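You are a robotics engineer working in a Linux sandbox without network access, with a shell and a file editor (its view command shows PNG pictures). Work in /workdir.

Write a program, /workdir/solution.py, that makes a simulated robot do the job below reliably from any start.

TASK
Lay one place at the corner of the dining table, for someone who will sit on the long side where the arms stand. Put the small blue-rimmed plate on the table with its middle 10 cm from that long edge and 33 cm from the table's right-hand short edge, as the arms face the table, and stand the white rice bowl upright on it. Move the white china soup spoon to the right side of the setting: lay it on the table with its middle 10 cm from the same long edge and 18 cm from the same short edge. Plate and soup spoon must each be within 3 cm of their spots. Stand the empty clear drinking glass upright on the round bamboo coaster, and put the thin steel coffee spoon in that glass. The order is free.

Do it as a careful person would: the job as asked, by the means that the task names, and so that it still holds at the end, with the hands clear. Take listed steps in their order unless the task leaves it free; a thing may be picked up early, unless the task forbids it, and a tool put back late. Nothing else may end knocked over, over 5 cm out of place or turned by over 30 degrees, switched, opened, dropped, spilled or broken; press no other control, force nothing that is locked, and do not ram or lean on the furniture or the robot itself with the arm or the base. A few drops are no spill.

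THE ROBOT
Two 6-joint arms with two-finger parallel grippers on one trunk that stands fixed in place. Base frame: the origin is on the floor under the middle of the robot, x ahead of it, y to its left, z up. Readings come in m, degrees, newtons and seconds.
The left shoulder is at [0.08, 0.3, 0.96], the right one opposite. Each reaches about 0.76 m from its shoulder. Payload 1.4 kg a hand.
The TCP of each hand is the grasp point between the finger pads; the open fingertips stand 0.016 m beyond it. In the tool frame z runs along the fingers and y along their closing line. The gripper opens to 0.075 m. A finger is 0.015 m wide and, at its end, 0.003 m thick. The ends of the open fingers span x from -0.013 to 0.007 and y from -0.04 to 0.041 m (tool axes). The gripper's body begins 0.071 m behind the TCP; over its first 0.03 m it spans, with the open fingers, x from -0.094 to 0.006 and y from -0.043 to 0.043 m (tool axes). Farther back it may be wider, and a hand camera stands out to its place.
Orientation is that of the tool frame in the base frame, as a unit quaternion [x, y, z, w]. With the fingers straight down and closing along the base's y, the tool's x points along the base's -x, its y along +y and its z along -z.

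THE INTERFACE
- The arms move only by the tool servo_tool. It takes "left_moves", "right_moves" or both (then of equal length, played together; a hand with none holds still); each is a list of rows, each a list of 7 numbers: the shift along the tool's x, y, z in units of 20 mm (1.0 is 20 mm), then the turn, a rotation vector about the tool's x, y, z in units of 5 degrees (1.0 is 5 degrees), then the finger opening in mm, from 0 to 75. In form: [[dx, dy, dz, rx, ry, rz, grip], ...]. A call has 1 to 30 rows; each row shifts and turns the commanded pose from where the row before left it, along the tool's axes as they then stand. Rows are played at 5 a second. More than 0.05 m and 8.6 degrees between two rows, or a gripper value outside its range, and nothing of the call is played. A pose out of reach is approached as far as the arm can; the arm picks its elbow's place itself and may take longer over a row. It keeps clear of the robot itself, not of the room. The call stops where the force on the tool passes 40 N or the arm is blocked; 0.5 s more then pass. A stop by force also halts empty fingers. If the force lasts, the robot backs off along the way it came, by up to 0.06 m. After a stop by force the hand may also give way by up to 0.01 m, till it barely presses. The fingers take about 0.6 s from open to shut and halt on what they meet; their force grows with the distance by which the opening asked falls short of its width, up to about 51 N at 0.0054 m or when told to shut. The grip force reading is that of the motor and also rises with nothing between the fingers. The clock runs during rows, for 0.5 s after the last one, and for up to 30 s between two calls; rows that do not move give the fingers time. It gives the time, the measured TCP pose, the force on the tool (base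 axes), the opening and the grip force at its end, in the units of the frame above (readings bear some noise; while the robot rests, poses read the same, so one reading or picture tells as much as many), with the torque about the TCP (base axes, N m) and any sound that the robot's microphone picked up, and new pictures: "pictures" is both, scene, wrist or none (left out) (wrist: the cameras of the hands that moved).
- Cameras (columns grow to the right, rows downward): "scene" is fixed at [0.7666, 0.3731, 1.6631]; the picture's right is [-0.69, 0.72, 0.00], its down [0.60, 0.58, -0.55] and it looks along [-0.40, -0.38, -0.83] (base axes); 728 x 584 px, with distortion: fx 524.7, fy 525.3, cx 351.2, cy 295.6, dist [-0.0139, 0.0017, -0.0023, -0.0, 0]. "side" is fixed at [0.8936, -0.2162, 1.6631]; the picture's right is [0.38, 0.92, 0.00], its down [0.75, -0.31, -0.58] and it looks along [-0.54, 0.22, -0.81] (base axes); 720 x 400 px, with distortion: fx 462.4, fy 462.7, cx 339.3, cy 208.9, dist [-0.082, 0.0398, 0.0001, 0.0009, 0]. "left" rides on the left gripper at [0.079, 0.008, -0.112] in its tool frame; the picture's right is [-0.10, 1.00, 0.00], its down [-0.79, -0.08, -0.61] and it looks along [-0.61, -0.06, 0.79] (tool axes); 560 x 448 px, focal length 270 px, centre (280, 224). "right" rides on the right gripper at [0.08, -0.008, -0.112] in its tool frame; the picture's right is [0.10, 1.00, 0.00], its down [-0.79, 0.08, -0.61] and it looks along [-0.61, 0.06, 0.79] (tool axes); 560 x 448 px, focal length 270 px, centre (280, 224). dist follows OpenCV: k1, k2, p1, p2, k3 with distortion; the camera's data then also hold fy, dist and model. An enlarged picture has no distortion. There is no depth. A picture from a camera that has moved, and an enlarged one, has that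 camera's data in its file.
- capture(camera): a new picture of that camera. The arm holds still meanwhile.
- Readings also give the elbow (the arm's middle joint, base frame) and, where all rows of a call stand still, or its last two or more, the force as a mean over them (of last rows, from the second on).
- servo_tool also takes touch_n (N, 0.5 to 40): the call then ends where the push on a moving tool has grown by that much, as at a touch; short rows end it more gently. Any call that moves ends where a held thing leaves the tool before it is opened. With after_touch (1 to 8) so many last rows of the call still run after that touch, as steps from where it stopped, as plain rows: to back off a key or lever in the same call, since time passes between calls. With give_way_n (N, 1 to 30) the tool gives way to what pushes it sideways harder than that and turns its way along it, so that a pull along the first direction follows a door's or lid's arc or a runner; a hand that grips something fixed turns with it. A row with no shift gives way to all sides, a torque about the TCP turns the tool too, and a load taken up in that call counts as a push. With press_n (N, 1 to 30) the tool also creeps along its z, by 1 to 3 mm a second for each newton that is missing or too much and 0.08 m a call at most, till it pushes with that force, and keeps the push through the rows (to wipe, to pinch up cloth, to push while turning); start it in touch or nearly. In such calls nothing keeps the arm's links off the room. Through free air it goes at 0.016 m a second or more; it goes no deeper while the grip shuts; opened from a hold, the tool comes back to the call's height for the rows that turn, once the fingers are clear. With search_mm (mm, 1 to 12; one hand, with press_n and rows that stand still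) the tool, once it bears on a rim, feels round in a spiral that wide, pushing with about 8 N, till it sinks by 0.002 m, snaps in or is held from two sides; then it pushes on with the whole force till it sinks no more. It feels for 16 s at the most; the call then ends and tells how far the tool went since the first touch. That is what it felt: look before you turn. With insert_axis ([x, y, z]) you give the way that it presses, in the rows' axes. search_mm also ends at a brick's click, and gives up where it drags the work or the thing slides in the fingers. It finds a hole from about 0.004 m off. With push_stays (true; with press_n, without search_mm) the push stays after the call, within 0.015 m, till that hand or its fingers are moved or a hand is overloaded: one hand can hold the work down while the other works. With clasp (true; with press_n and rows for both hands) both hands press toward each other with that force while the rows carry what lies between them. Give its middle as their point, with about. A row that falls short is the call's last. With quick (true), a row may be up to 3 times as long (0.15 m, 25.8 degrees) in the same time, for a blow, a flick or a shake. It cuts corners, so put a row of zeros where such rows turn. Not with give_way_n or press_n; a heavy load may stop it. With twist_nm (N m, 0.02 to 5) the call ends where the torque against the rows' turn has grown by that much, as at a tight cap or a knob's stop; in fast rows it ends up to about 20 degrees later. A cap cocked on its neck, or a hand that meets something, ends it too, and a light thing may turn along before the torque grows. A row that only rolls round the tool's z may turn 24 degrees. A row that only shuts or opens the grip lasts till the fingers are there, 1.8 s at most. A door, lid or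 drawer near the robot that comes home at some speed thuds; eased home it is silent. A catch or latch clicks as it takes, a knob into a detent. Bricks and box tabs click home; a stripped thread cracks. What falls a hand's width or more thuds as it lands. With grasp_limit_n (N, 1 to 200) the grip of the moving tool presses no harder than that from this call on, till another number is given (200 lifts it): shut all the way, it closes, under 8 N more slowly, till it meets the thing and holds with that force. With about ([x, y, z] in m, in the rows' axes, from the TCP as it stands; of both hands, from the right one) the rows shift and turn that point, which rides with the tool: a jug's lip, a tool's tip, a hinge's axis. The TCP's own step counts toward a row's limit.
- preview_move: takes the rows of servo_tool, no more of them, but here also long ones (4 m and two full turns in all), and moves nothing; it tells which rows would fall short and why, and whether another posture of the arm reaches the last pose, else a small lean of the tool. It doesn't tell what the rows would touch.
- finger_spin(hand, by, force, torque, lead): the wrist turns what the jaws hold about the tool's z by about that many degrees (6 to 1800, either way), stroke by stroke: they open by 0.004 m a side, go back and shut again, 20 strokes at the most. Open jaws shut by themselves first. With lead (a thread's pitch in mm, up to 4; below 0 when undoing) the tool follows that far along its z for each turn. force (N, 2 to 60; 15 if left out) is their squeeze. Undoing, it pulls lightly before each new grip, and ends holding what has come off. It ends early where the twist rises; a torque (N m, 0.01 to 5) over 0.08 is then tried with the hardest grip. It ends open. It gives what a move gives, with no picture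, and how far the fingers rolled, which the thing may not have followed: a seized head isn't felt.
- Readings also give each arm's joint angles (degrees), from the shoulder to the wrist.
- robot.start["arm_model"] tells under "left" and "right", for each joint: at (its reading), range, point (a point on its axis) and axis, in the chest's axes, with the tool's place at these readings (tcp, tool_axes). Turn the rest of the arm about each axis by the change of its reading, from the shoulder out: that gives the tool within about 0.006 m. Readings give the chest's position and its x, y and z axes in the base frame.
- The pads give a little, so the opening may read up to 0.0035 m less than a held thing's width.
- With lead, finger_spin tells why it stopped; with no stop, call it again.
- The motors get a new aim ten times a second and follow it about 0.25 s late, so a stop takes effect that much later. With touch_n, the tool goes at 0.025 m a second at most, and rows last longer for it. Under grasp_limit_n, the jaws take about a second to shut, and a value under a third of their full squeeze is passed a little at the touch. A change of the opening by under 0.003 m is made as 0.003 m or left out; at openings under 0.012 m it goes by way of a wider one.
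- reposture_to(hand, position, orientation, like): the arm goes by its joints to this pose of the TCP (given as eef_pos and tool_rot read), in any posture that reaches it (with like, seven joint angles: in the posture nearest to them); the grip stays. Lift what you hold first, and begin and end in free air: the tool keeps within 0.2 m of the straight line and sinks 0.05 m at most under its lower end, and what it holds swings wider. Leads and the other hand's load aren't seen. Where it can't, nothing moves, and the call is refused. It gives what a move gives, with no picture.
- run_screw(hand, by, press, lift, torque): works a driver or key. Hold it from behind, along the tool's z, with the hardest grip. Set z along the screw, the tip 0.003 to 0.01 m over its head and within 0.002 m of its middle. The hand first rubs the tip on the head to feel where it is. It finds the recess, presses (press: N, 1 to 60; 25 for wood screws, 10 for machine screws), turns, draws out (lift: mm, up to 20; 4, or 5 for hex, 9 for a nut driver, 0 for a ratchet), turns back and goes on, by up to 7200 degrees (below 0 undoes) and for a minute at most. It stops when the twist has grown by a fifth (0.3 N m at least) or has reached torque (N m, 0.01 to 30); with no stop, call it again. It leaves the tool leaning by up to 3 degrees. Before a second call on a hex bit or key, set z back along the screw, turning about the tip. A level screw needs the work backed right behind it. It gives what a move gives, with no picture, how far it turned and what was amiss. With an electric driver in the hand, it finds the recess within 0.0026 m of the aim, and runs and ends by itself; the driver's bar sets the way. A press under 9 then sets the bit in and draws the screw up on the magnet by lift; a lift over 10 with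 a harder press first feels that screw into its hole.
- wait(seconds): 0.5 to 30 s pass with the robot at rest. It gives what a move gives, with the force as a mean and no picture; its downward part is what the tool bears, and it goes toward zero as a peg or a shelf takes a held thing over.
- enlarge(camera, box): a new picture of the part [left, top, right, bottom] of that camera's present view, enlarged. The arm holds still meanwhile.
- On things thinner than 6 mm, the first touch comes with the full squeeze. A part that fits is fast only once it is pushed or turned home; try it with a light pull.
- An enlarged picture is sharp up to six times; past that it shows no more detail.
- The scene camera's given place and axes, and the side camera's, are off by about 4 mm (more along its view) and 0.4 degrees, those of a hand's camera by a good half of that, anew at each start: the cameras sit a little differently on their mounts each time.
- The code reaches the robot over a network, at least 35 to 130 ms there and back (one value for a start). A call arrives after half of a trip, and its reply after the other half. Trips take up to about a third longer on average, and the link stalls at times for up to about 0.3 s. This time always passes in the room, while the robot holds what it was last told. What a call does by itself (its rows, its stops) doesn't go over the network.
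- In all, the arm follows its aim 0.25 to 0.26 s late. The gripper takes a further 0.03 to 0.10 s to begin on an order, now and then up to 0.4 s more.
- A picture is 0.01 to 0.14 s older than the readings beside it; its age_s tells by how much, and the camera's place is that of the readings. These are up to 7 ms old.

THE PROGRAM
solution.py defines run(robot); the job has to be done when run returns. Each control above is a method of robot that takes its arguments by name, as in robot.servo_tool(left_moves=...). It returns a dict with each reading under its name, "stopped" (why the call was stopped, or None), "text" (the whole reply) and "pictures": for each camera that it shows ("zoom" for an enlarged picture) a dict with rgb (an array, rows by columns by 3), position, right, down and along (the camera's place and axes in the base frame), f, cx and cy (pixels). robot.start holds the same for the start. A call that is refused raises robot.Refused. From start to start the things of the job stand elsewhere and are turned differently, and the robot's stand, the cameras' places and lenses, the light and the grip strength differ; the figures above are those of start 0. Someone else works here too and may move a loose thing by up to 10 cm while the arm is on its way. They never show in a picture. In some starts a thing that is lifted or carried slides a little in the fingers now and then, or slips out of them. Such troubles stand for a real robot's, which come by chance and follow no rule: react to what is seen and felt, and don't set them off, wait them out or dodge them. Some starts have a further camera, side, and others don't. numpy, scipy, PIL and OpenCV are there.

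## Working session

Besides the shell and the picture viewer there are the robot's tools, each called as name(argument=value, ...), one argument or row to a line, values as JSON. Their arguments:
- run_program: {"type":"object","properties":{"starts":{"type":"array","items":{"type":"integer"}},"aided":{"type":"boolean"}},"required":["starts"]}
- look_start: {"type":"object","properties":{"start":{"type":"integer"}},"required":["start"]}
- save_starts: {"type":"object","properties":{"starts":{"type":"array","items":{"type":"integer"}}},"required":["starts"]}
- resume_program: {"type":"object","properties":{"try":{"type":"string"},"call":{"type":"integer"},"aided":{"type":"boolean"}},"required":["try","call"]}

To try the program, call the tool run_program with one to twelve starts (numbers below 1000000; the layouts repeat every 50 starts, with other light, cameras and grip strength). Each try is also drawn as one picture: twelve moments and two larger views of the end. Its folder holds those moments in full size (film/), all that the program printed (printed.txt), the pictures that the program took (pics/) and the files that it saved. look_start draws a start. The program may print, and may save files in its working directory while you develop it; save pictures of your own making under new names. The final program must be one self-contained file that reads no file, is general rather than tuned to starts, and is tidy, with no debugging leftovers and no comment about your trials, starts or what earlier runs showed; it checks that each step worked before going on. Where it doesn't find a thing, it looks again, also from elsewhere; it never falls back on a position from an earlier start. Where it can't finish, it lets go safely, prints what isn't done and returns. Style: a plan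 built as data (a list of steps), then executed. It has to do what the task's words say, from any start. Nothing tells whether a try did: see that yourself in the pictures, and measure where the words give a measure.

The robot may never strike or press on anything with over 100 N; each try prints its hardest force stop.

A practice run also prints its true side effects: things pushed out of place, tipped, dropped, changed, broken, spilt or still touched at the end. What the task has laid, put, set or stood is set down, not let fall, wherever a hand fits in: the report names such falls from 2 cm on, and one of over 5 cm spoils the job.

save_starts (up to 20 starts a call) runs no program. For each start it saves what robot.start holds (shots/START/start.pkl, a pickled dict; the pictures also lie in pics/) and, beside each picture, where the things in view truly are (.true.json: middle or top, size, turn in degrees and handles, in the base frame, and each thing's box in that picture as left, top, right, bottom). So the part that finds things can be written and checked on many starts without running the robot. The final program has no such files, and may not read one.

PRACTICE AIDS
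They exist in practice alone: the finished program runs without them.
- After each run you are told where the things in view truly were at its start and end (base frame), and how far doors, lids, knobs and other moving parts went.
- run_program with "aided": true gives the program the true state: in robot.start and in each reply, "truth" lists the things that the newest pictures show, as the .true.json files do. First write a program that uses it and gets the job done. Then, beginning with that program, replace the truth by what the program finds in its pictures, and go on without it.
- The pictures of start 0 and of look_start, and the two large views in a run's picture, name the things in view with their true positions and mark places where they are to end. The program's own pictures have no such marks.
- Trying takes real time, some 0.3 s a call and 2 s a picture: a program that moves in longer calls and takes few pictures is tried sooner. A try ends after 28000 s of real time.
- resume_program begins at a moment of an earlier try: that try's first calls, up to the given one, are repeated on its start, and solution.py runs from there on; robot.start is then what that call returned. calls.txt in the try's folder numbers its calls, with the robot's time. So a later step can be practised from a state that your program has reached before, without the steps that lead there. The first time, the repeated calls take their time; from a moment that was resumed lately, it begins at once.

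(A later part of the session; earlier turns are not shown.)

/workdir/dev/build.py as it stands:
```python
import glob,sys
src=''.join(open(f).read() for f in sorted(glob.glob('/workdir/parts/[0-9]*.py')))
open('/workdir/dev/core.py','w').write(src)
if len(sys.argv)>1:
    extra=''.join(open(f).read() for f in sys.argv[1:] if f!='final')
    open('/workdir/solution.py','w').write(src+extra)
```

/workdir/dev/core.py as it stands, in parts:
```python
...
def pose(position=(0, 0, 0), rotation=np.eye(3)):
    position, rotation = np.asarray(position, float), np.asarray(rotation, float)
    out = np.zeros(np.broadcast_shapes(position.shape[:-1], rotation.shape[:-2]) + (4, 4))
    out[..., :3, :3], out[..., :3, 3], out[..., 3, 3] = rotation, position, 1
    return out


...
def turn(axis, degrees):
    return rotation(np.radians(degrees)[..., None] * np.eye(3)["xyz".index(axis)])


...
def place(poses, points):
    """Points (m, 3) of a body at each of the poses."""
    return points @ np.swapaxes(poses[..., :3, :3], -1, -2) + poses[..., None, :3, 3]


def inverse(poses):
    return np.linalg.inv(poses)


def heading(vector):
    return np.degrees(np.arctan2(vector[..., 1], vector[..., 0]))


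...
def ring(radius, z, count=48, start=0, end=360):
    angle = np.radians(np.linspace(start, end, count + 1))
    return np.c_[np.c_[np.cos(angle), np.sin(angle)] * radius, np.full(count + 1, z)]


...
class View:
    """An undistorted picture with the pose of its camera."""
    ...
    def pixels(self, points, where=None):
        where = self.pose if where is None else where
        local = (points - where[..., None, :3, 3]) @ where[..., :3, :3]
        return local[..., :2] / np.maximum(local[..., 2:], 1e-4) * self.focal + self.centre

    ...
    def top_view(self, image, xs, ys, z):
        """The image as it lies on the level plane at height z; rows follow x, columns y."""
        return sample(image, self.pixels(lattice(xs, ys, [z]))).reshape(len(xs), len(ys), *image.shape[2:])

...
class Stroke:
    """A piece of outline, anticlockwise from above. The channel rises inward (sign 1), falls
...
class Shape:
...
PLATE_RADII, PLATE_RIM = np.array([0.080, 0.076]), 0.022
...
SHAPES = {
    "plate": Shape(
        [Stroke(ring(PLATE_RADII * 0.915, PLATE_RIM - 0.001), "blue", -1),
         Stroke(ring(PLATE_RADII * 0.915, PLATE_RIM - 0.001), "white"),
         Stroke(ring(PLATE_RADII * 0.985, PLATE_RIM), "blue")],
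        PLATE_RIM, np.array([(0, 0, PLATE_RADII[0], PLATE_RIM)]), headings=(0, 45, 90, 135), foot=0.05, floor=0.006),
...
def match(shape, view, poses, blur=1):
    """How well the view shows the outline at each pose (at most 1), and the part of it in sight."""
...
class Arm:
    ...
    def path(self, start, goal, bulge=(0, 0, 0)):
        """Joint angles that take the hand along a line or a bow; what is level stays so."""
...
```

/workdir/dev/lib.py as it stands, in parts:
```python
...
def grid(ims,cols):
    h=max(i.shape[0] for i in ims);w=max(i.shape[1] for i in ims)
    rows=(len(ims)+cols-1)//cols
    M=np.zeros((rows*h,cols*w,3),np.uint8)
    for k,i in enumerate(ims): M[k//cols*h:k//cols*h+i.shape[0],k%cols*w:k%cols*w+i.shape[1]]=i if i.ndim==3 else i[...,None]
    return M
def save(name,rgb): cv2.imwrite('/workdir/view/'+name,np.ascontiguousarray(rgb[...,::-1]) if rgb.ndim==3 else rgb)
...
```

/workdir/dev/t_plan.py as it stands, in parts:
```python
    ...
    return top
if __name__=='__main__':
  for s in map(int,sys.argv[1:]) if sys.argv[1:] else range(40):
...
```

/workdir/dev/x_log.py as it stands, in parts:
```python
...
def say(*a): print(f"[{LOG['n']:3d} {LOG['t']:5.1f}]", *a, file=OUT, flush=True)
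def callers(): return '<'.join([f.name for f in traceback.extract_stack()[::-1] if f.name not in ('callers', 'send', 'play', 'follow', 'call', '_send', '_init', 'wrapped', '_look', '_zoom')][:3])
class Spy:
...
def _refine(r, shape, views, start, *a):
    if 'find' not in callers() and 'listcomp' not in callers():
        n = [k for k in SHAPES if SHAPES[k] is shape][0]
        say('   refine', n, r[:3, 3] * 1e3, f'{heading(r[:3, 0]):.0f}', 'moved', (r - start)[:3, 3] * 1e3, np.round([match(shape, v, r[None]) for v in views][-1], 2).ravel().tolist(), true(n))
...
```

View /workdir/runs/007_start0/film.png

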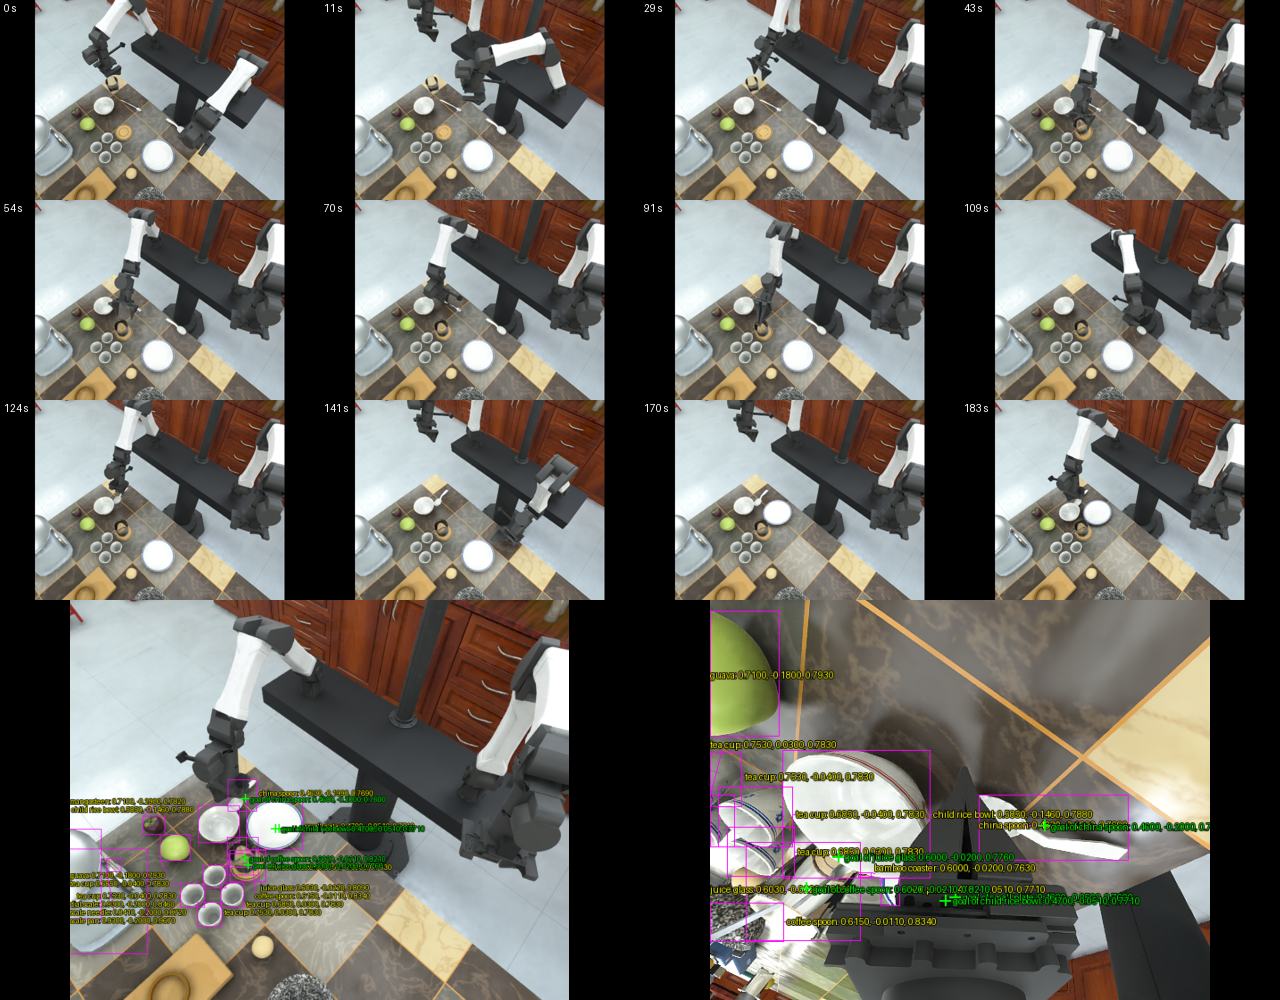

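```bash
cd /workdir
cat > dev/show.py <<'EOF'
import sys,pickle; sys.path.insert(0,'/workdir/dev')
import lib
from core import *
def load(run):
    D=pickle.load(open(f'/workdir/runs/{run}/log.pkl','rb'))
    for e in D['views']:
        v=View.__new__(View); v.pose,v.focal,v.centre=e['pose'],e['focal'],e['centre']
        v.rgb=cv2.imdecode(e['jpg'],1).astype(np.float32); v.clear=cv2.imdecode(e['clear'],0).astype(np.float32); v._edges={}; e['view']=v
    return D
def draw(im,v,name,where,col,k=1):
    sh=SHAPES[name]
    if sh.faces_camera: where=where@pose(rotation=turn('z',heading(place(inverse(where),v.pose[None,:3,3])[0])))
    for st in sh.outline:
        for p in v.pixels(place(where,st.points))[::2]: cv2.circle(im,tuple(np.clip((p+.5)*k-.5,-9e3,9e3).round().astype(int).tolist()),1,col,-1)
def overlay(e,w=560):
    v=e['view']; k=w/v.rgb.shape[1]; im=cv2.resize(v.rgb,None,fx=k,fy=k,interpolation=cv2.INTER_AREA).astype(np.uint8)
    for n,where in e['things'].items(): draw(im,v,n,where,(0,255,0),k)
    for h,(T,ld,w) in e['hands'].items():
        if ld: draw(im,v,ld[0],T@inverse(ld[1]),(255,0,0),k)
    cv2.putText(im,f"{e['n']} {e['tag'][:14]}",(5,18),0,.55,(255,255,0),2)
    return im
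if __name__=='__main__':
    D=load(sys.argv[1]); f=sys.argv[2].split(',')
    E=[e for e in D['views'] if any((x.isdigit() and int(x)==e['n']) or (not x.isdigit() and e['tag'].startswith(x)) for x in f)]
    lib.save('g.png',lib.grid([overlay(e,int(sys.argv[4]) if len(sys.argv)>4 else 560) for e in E],int(sys.argv[3]) if len(sys.argv)>3 else 3))
EOF
python dev/show.py 007_start0 "look put,zoom put" 3
```

```text
(no output)
```

View /workdir/view/g.png

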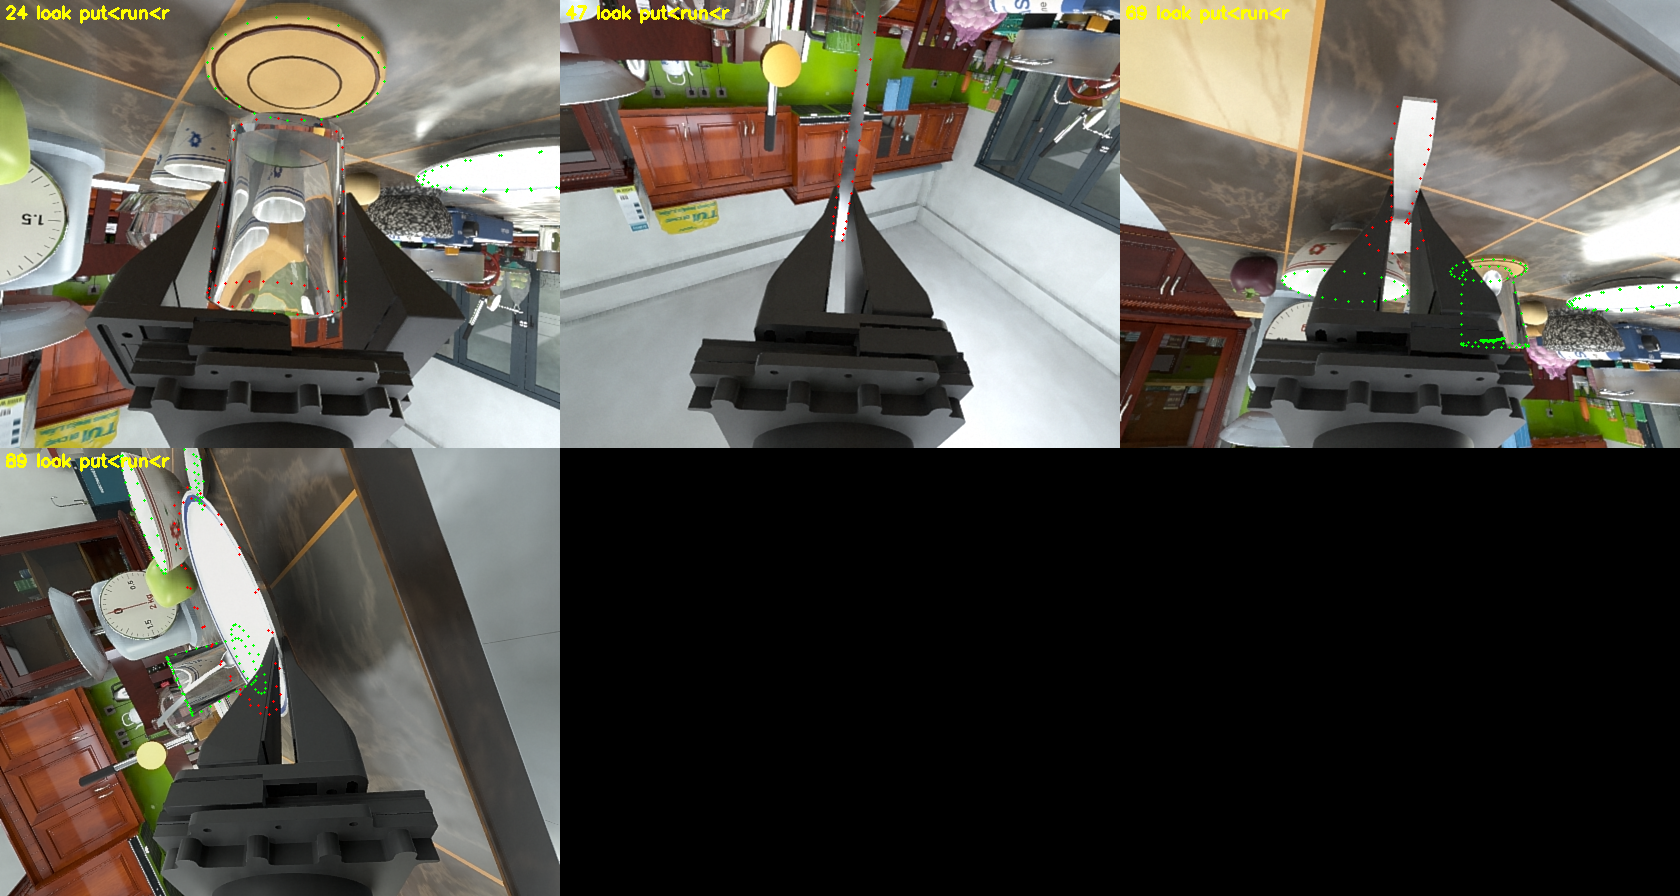

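```bash
cd /workdir && sed -i "s/'wrapped', '_look', '_zoom')/'wrapped', '_look', '_zoom', '_follow', '<lambda>', '<listcomp>')/" dev/x_log.py && sed -i "s/if 'find' not in callers() and 'listcomp' not in callers():/if 'find' not in callers():/" dev/x_log.py && python dev/show.py 007_start0 26,49,91,100 4 490
```

```text
(no output)
```

View /workdir/view/g.png

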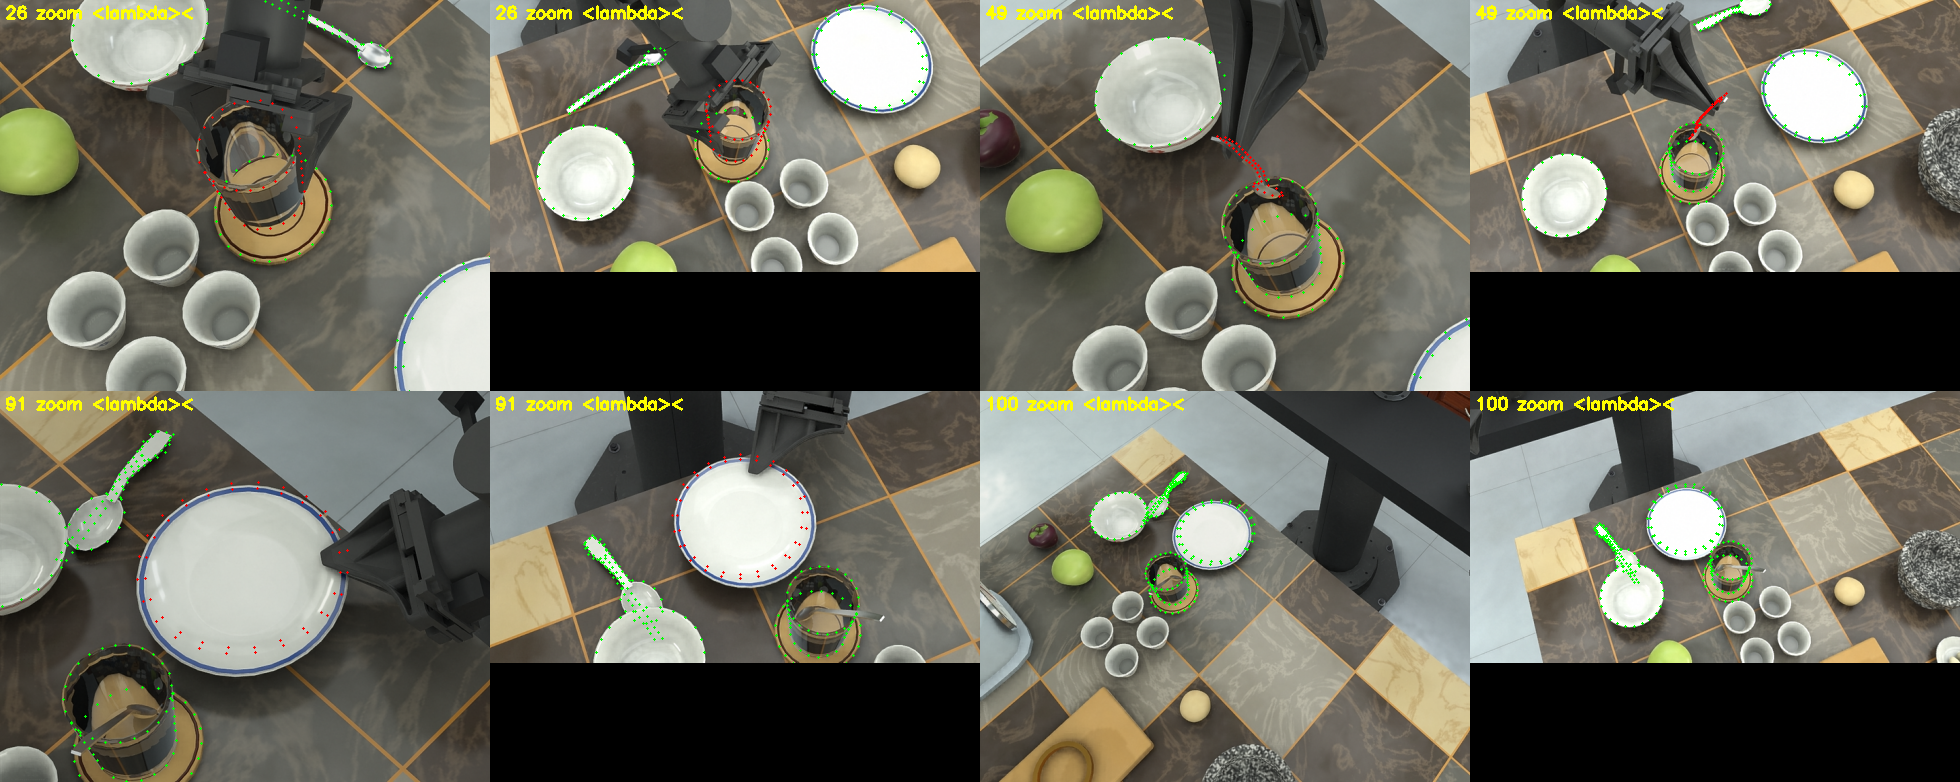

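```bash
cd /workdir && cat > dev/fitplate.py <<'EOF'
import sys,pickle; sys.path.insert(0,'/workdir/dev')
import lib,show
from core import *
np.set_printoptions(precision=2,suppress=True,linewidth=200)
D=show.load('007_start0')
sets=[]
for n in (14,81,26):
    sets+= [e['view'] for e in D['views'] if (e['n']==n or (n==14 and e['n']<14))]
where=pose([.205,.579,0],turn('z',179))
def score(p,ch,sg,V):
    cx,cy,a,b,z=p
    sh=Shape([Stroke(ring(np.array([a,b]),z,96),ch,sg)],0,None,contrast=40)
    return sum(match(sh,v,(where@pose([cx,cy,0]))[None])[0][0] for v in V)
from scipy.optimize import minimize
for ch,sg,k in (('white',1,.915),('blue',-1,.915),('blue',1,.97),('white',-1,.97),('white',1,1.0),('grey',1,1.0)):
    r=minimize(lambda x:-score(x*1e-3,ch,sg,sets),[0,0,80*k,76*k,21],method='Powell',bounds=[(-4,4),(-4,4),(80*k-3,80*k+3),(76*k-3,76*k+3),(16,25)]); print(ch,sg,r.x,-r.fun)
ims=[]
for e in D['views']:
    if e['n'] in(4,81,14) :
        v=e['view']; xs=np.arange(-.095,.095,.0004); im=v.top_view(v.rgb,.205+xs,.579+xs,.022).astype(np.uint8)
        for p in place(where,ring(PLATE_RADII,0,48)): cv2.circle(im,(int((p[1]-.579+.095)/.0004),int((p[0]-.205+.095)/.0004)),1,(255,0,0),-1)
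        ims.append(im)
lib.save('g.png',lib.grid(ims,4))
EOF
python dev/fitplate.py
```

```text
white 1 [-0.26  1.7  74.4  72.53 19.09] 3.52269335119208
blue -1 [-0.24  1.98 73.9  72.54 19.02] 1.7855856677694906
blue 1 [-0.32 -2.33 79.31 72.78 20.94] 0.9916969669540225
white -1 [-0.41 -3.96 76.48 71.31 19.85] 0.15378944372577585
white 1 [-0.23 -1.7  80.45 76.39 20.38] 2.466308061747131
grey 1 [-0.22 -1.66 80.53 76.44 20.26] 2.383076782231671
```

View /workdir/view/g.png

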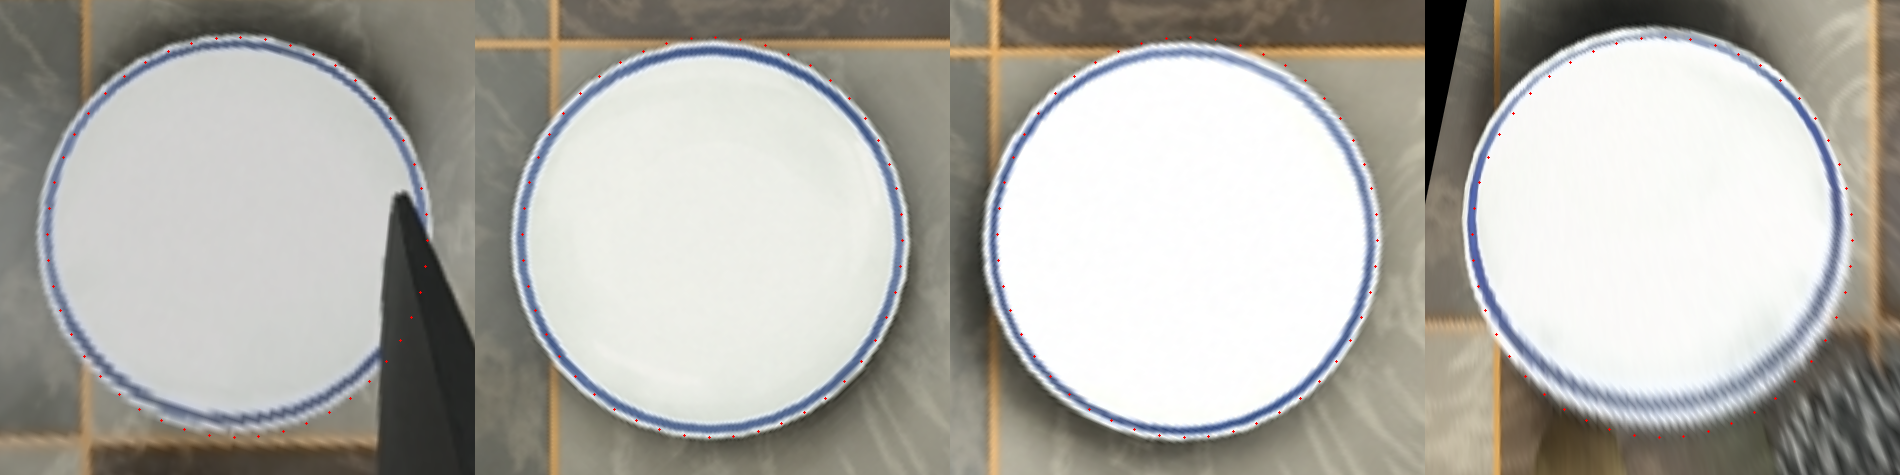

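```bash
cd /workdir && wc -l parts/*.py dev/*.py && cat parts/1_base.py parts/2_view.py
```

```text
   108 parts/1_base.py
   172 parts/2_view.py
   158 parts/3_things.py
    72 parts/4_linkage.py
    46 parts/5_hand.py
   171 parts/6_arm.py
    68 parts/7_scene.py
   196 parts/8_planner.py
   138 parts/9_job.py
    22 dev/a_cal.py
    38 dev/a_cal2.py
    18 dev/a_fric.py
     9 dev/a_fric2.py
     6 dev/build.py
  1129 dev/core.py
    14 dev/fingeredge.py
    23 dev/fitplate.py
    50 dev/fitspoon.py
    19 dev/gridfit0.py
    43 dev/ik0.py
    16 dev/kin.py
    33 dev/lib.py
    14 dev/mosaic.py
    73 dev/reg0.py
    25 dev/show.py
    16 dev/t_corner.py
    22 dev/t_find.py
    15 dev/t_ik.py
    19 dev/t_mount.py
    39 dev/t_plan.py
    16 dev/tab.py
    59 dev/x_gather.py
    68 dev/x_log.py
    17 dev/x_run1.py
  2932 total
import itertools
from dataclasses import dataclass, field
from functools import cached_property

import cv2
import numpy as np
from scipy.fft import fft2, ifft2
from scipy.optimize import least_squares
from scipy.spatial.transform import Rotation

# The table: its height, and its tile joints (first one from each edge, then their pitch).
TABLE_HEIGHT = 0.76
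FIRST_JOINT, TILE_PITCH = 0.12, 0.195
WORK_AREA = ((-0.02, 0.33), (-0.02, 0.85))
UP = np.array([0.0, 0.0, 1.0])


class Trouble(Exception):
    """A part of the work could not be carried through."""


# ---------------------------------------------------------------------------------------------
# Geometry. Poses are 4 x 4 matrices, single or stacked.
# ---------------------------------------------------------------------------------------------

def pose(position=(0, 0, 0), rotation=np.eye(3)):
    position, rotation = np.asarray(position, float), np.asarray(rotation, float)
    out = np.zeros(np.broadcast_shapes(position.shape[:-1], rotation.shape[:-2]) + (4, 4))
    out[..., :3, :3], out[..., :3, 3], out[..., 3, 3] = rotation, position, 1
    return out


def rotation(vector):
    vector = np.asarray(vector, float)
    return Rotation.from_rotvec(vector.reshape(-1, 3)).as_matrix().reshape(vector.shape + (3,))


def turn(axis, degrees):
    return rotation(np.radians(degrees)[..., None] * np.eye(3)["xyz".index(axis)])


def aimed(azimuth, tilt, roll=0):
    """The tool's axes with its fingers tilted from straight down toward the azimuth, then rolled."""
    return turn("z", azimuth) @ turn("y", 180 - tilt) @ turn("z", roll)


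def rotation_between(a, b):
    """The rotation vector, in the common frame, that turns pose a's axes into pose b's."""
    return Rotation.from_matrix(b[..., :3, :3] @ np.swapaxes(a[..., :3, :3], -1, -2)).as_rotvec()


def difference(a, b):
    """The change that nudges pose a into pose b."""
    return np.concatenate([(b - a)[..., :3, 3], rotation_between(a, b)], -1)


def nudged(base, change):
    """The pose shifted by change[:3] and turned about its own origin by change[3:]."""
    change = np.asarray(change, float)
    return pose(base[..., :3, 3] + change[..., :3], rotation(change[..., 3:]) @ base[..., :3, :3])


def shifted(base, shift):
    return pose(base[..., :3, 3] + shift, base[..., :3, :3])


def place(poses, points):
    """Points (m, 3) of a body at each of the poses."""
    return points @ np.swapaxes(poses[..., :3, :3], -1, -2) + poses[..., None, :3, 3]


def inverse(poses):
    return np.linalg.inv(poses)


def heading(vector):
    return np.degrees(np.arctan2(vector[..., 1], vector[..., 0]))


def length(vector):
    return np.linalg.norm(vector, axis=-1)


def unit(vector):
    return vector / (length(vector)[..., None] + 1e-12)


def lattice(*axes):
    return np.stack(np.meshgrid(*axes, indexing="ij"), -1).reshape(-1, len(axes))


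def nearest_rotation(matrix):
    u, _, v = np.linalg.svd(np.asarray(matrix, float))
    return u @ v


def polyline(corners, spacing):
    corners = np.asarray(corners, float)
    legs = [np.linspace(a, b, int(np.ceil(length(b - a) / spacing)), endpoint=False)
            for a, b in zip(corners, corners[1:])]
    return np.vstack(legs + [corners[-1:]])


def ring(radius, z, count=48, start=0, end=360):
    angle = np.radians(np.linspace(start, end, count + 1))
    return np.c_[np.c_[np.cos(angle), np.sin(angle)] * radius, np.full(count + 1, z)]


# ---------------------------------------------------------------------------------------------
# Pictures, and where they were taken from
# ---------------------------------------------------------------------------------------------

CHANNELS = {
    "white": lambda rgb: rgb.min(-1),
    "grey": lambda rgb: rgb.mean(-1),
    "blue": lambda rgb: rgb[..., 2] - rgb[..., 0],
    "orange": lambda rgb: rgb[..., 0] - rgb[..., 2],
    "joint": lambda rgb: rgb[..., 0] - 0.7 * rgb[..., 1] - 0.3 * rgb[..., 2],
}


def camera_pose(picture):
    axes = np.transpose([picture["right"], picture["down"], picture["along"]])
    return pose(picture["position"], nearest_rotation(axes))


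def sample(image, pixels):
    """The image's values at the pixels (..., 2); zero outside it."""
    flat = np.clip(pixels, -9, 9999).astype(np.float32).reshape(-1, 2)
    rows = np.resize(flat, (-(-len(flat) // 1024), 1024, 2))
    values = cv2.remap(image, rows, None, cv2.INTER_LINEAR)
    return values.reshape((-1,) + image.shape[2:])[:len(flat)].reshape(pixels.shape[:-1] + image.shape[2:])


def edge_field(image, blur, contrast):
    """The image's gradient, saturating towards length 1 above the contrast (levels a pixel)."""
    smooth = cv2.GaussianBlur(image, (0, 0), blur)
    gradient = np.dstack([cv2.Sobel(smooth, cv2.CV_32F, 1, 0), cv2.Sobel(smooth, cv2.CV_32F, 0, 1)]) / 8
    return gradient / np.sqrt((gradient ** 2).sum(-1, keepdims=True) + contrast ** 2)


class View:
    """An undistorted picture with the pose of its camera."""

    def __init__(self, picture, where):
        self.pose = where
        self.focal = np.array([picture["f"], picture.get("fy", picture["f"])])
        self.centre = np.array([picture["cx"], picture["cy"]]) - 0.5
        self.rgb = picture["rgb"].astype(np.float32)
        self.clear = np.ones(self.rgb.shape[:2], np.float32)
        if "dist" in picture:
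            lens = np.diag([*self.focal, 1.0])
            lens[:2, 2] = self.centre
            self.rgb, self.clear = (cv2.undistort(image, lens, np.array(picture["dist"], float))
                                    for image in (self.rgb, self.clear))
            self.clear = cv2.erode(np.floor(self.clear + 0.01), np.ones((7, 7)))
        self._edges = {}

    def pixels(self, points, where=None):
        where = self.pose if where is None else where
        local = (points - where[..., None, :3, 3]) @ where[..., :3, :3]
        return local[..., :2] / np.maximum(local[..., 2:], 1e-4) * self.focal + self.centre

    def distance(self, point):
        return length(point - self.pose[:3, 3])

    def hide(self, points):
        """Leaves out the part of the picture that a body with these corners covers."""
        hull = cv2.convexHull(np.clip(self.pixels(points), -5000, 5000).astype(np.int32))
        cv2.fillConvexPoly(self.clear, hull, 0)
        cv2.polylines(self.clear, [hull], True, 0, 7)

    def edges(self, channel, blur, contrast):
        key = channel, blur, contrast
        if key not in self._edges:
            self._edges[key] = edge_field(CHANNELS[channel](self.rgb), blur, contrast) * self.clear[..., None]
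        return self._edges[key]

    def top_view(self, image, xs, ys, z):
        """The image as it lies on the level plane at height z; rows follow x, columns y."""
        return sample(image, self.pixels(lattice(xs, ys, [z]))).reshape(len(xs), len(ys), *image.shape[2:])

    @cached_property
    def joints(self):
        """How much each pixel looks like a thin orange tile joint."""
        orange = cv2.GaussianBlur(CHANNELS["joint"](self.rgb), (0, 0), 0.8)
        disc = cv2.getStructuringElement(cv2.MORPH_ELLIPSE, (15, 15))
        return cv2.morphologyEx(orange, cv2.MORPH_TOPHAT, disc) * self.clear


def joint_lines():
    """Points on the tile joints of the table's near part, and the joints' directions there."""
    places = FIRST_JOINT + TILE_PITCH * np.arange(6)
    long = lattice(places[:3], np.arange(0.006, 1.1, 0.007), [0])
    short = lattice(np.arange(0.006, 0.56, 0.007), places, [0])
    return np.vstack([long, short]), np.repeat([[0, 1, 0], [1, 0, 0]], [len(long), len(short)], axis=0)


def find_corner(views):
    """The table's near right corner (x, y), from views whose poses are in the base frame."""
    step = 0.002
    xs, ys = np.arange(0.1, 1.0, step), np.arange(-0.8, 0.7, step)
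    joints, borders = np.zeros((2, len(xs), len(ys))), np.zeros((2, len(xs), len(ys)))
    for view in views:
        seen = cv2.erode(np.floor(view.top_view(view.clear, xs, ys, TABLE_HEIGHT) + 0.01), np.ones((9, 9)))
        ridge = np.clip(view.top_view(view.joints, xs, ys, TABLE_HEIGHT) / 25, 0, 1)
        warmth = edge_field(view.top_view(CHANNELS["orange"](view.rgb), xs, ys, TABLE_HEIGHT), 2, 2)
        for axis, along in enumerate([(41, 1), (1, 41)]):
            line = cv2.blur(ridge * seen, along)
            joints[axis] += line - cv2.blur(line, (15, 15))
            borders[axis] += warmth[..., 1 - axis] * seen

    def beyond(image, axis, reach):
        """At each cell, the mean of the image from there on along the axis."""
        size = (int(reach / step), 1) if axis else (1, int(reach / step))
        return cv2.blur(image, size, anchor=(0, 0), borderType=cv2.BORDER_CONSTANT)

    score = 0
    for axis, reach in enumerate([0.7, 0.3]):
        lines = cv2.GaussianBlur(beyond(joints[axis], 1 - axis, reach), (0, 0), 1.5)
        score = score + beyond(borders[axis], 1 - axis, reach)
        for k in range(-1, 2 + axis):
            offset = round((FIRST_JOINT + k * TILE_PITCH) / step)
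            score = score + np.roll(lines, -offset, axis) * (1 if k >= 0 else -1)
    i, j = np.unravel_index(score[:len(xs) // 2, :len(ys) // 2].argmax(), (len(xs) // 2, len(ys) // 2))
    return np.array([xs[i], ys[j]])


def register(view, spread, farthest):
    """Fits the view's pose to the tile joints up to a distance.

    spread is the covariance of the present pose's error. Returns the change of the pose, the
    covariance that remains and the number of joint points that fit.
    """
    points, directions = joint_lines()
    margin, distance = np.abs(view.pixels(points) - view.centre) - view.centre, view.distance(points)
    keep = (margin < 30).all(1) & (distance > 0.07) & (distance < farthest)
    points, directions, distance = points[keep], directions[keep], distance[keep]
    if len(points) < 2:
        return np.zeros(6), spread, 0
    first, root = view.pose, np.linalg.cholesky(spread)

    guesses = np.random.default_rng(0).normal(0, 1.3, (8000, 6)) @ root.T
    ridge = cv2.GaussianBlur(np.clip(view.joints - 8, 0, 20), (0, 0), 3)
    change = guesses[np.argmax(sample(ridge, view.pixels(points[::2], nudged(first, guesses))) @ (1 / distance[::2]))]

    def misfit(change):
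        return ((view.pixels(points[found], nudged(first, change)) - seen) * normals[found]).sum(1)

    def residuals(change):
        error = misfit(change)
        return np.r_[np.sign(error) * scale * np.sqrt(np.log1p((error / scale) ** 2)), np.linalg.solve(root, change)]

    for span in (10, 5, 3):
        now = nudged(first, change)
        pixels = view.pixels(points, now)
        normals = unit(view.pixels(points + 1e-3 * directions, now) - pixels)[:, ::-1] * [-1, 1]
        steps = np.arange(-span - 5, span + 5.1, 0.5)
        across = pixels[:, None] + steps[:, None] * normals[:, None]
        profiles = sample(view.joints, across)
        best = np.where(np.abs(steps) <= span, profiles, 0).argmax(1)
        peak = profiles[np.arange(len(points)), best]
        found = (peak > 14) & (sample(view.clear, across).min(1) > 0.5)
        weights = np.maximum(profiles - peak[:, None] / 2, 0) * (np.abs(steps - steps[best, None]) <= 6)
        offsets = weights[found] @ steps / weights[found].sum(1)
        seen, scale = pixels[found] + offsets[:, None] * normals[found], max(0.5, span / 8)
        solution = least_squares(residuals, change, x_scale=np.sqrt(np.diag(spread)))
        change = solution.x
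    return change, inverse(solution.jac.T @ solution.jac), int((np.abs(misfit(change)) < 1).sum())


def fixed_views(pictures, corner):
    """Views of the fixed cameras in the table frame, each fitted to the tile joints."""
    views = {}
    for name, picture in pictures.items():
        view = views[name] = View(picture, pose([*-corner, -TABLE_HEIGHT]) @ camera_pose(picture))
        view.pose = nudged(view.pose, register(view, np.diag([0.008] * 3 + [0.01] * 3) ** 2, 3.0)[0])
    return views
```

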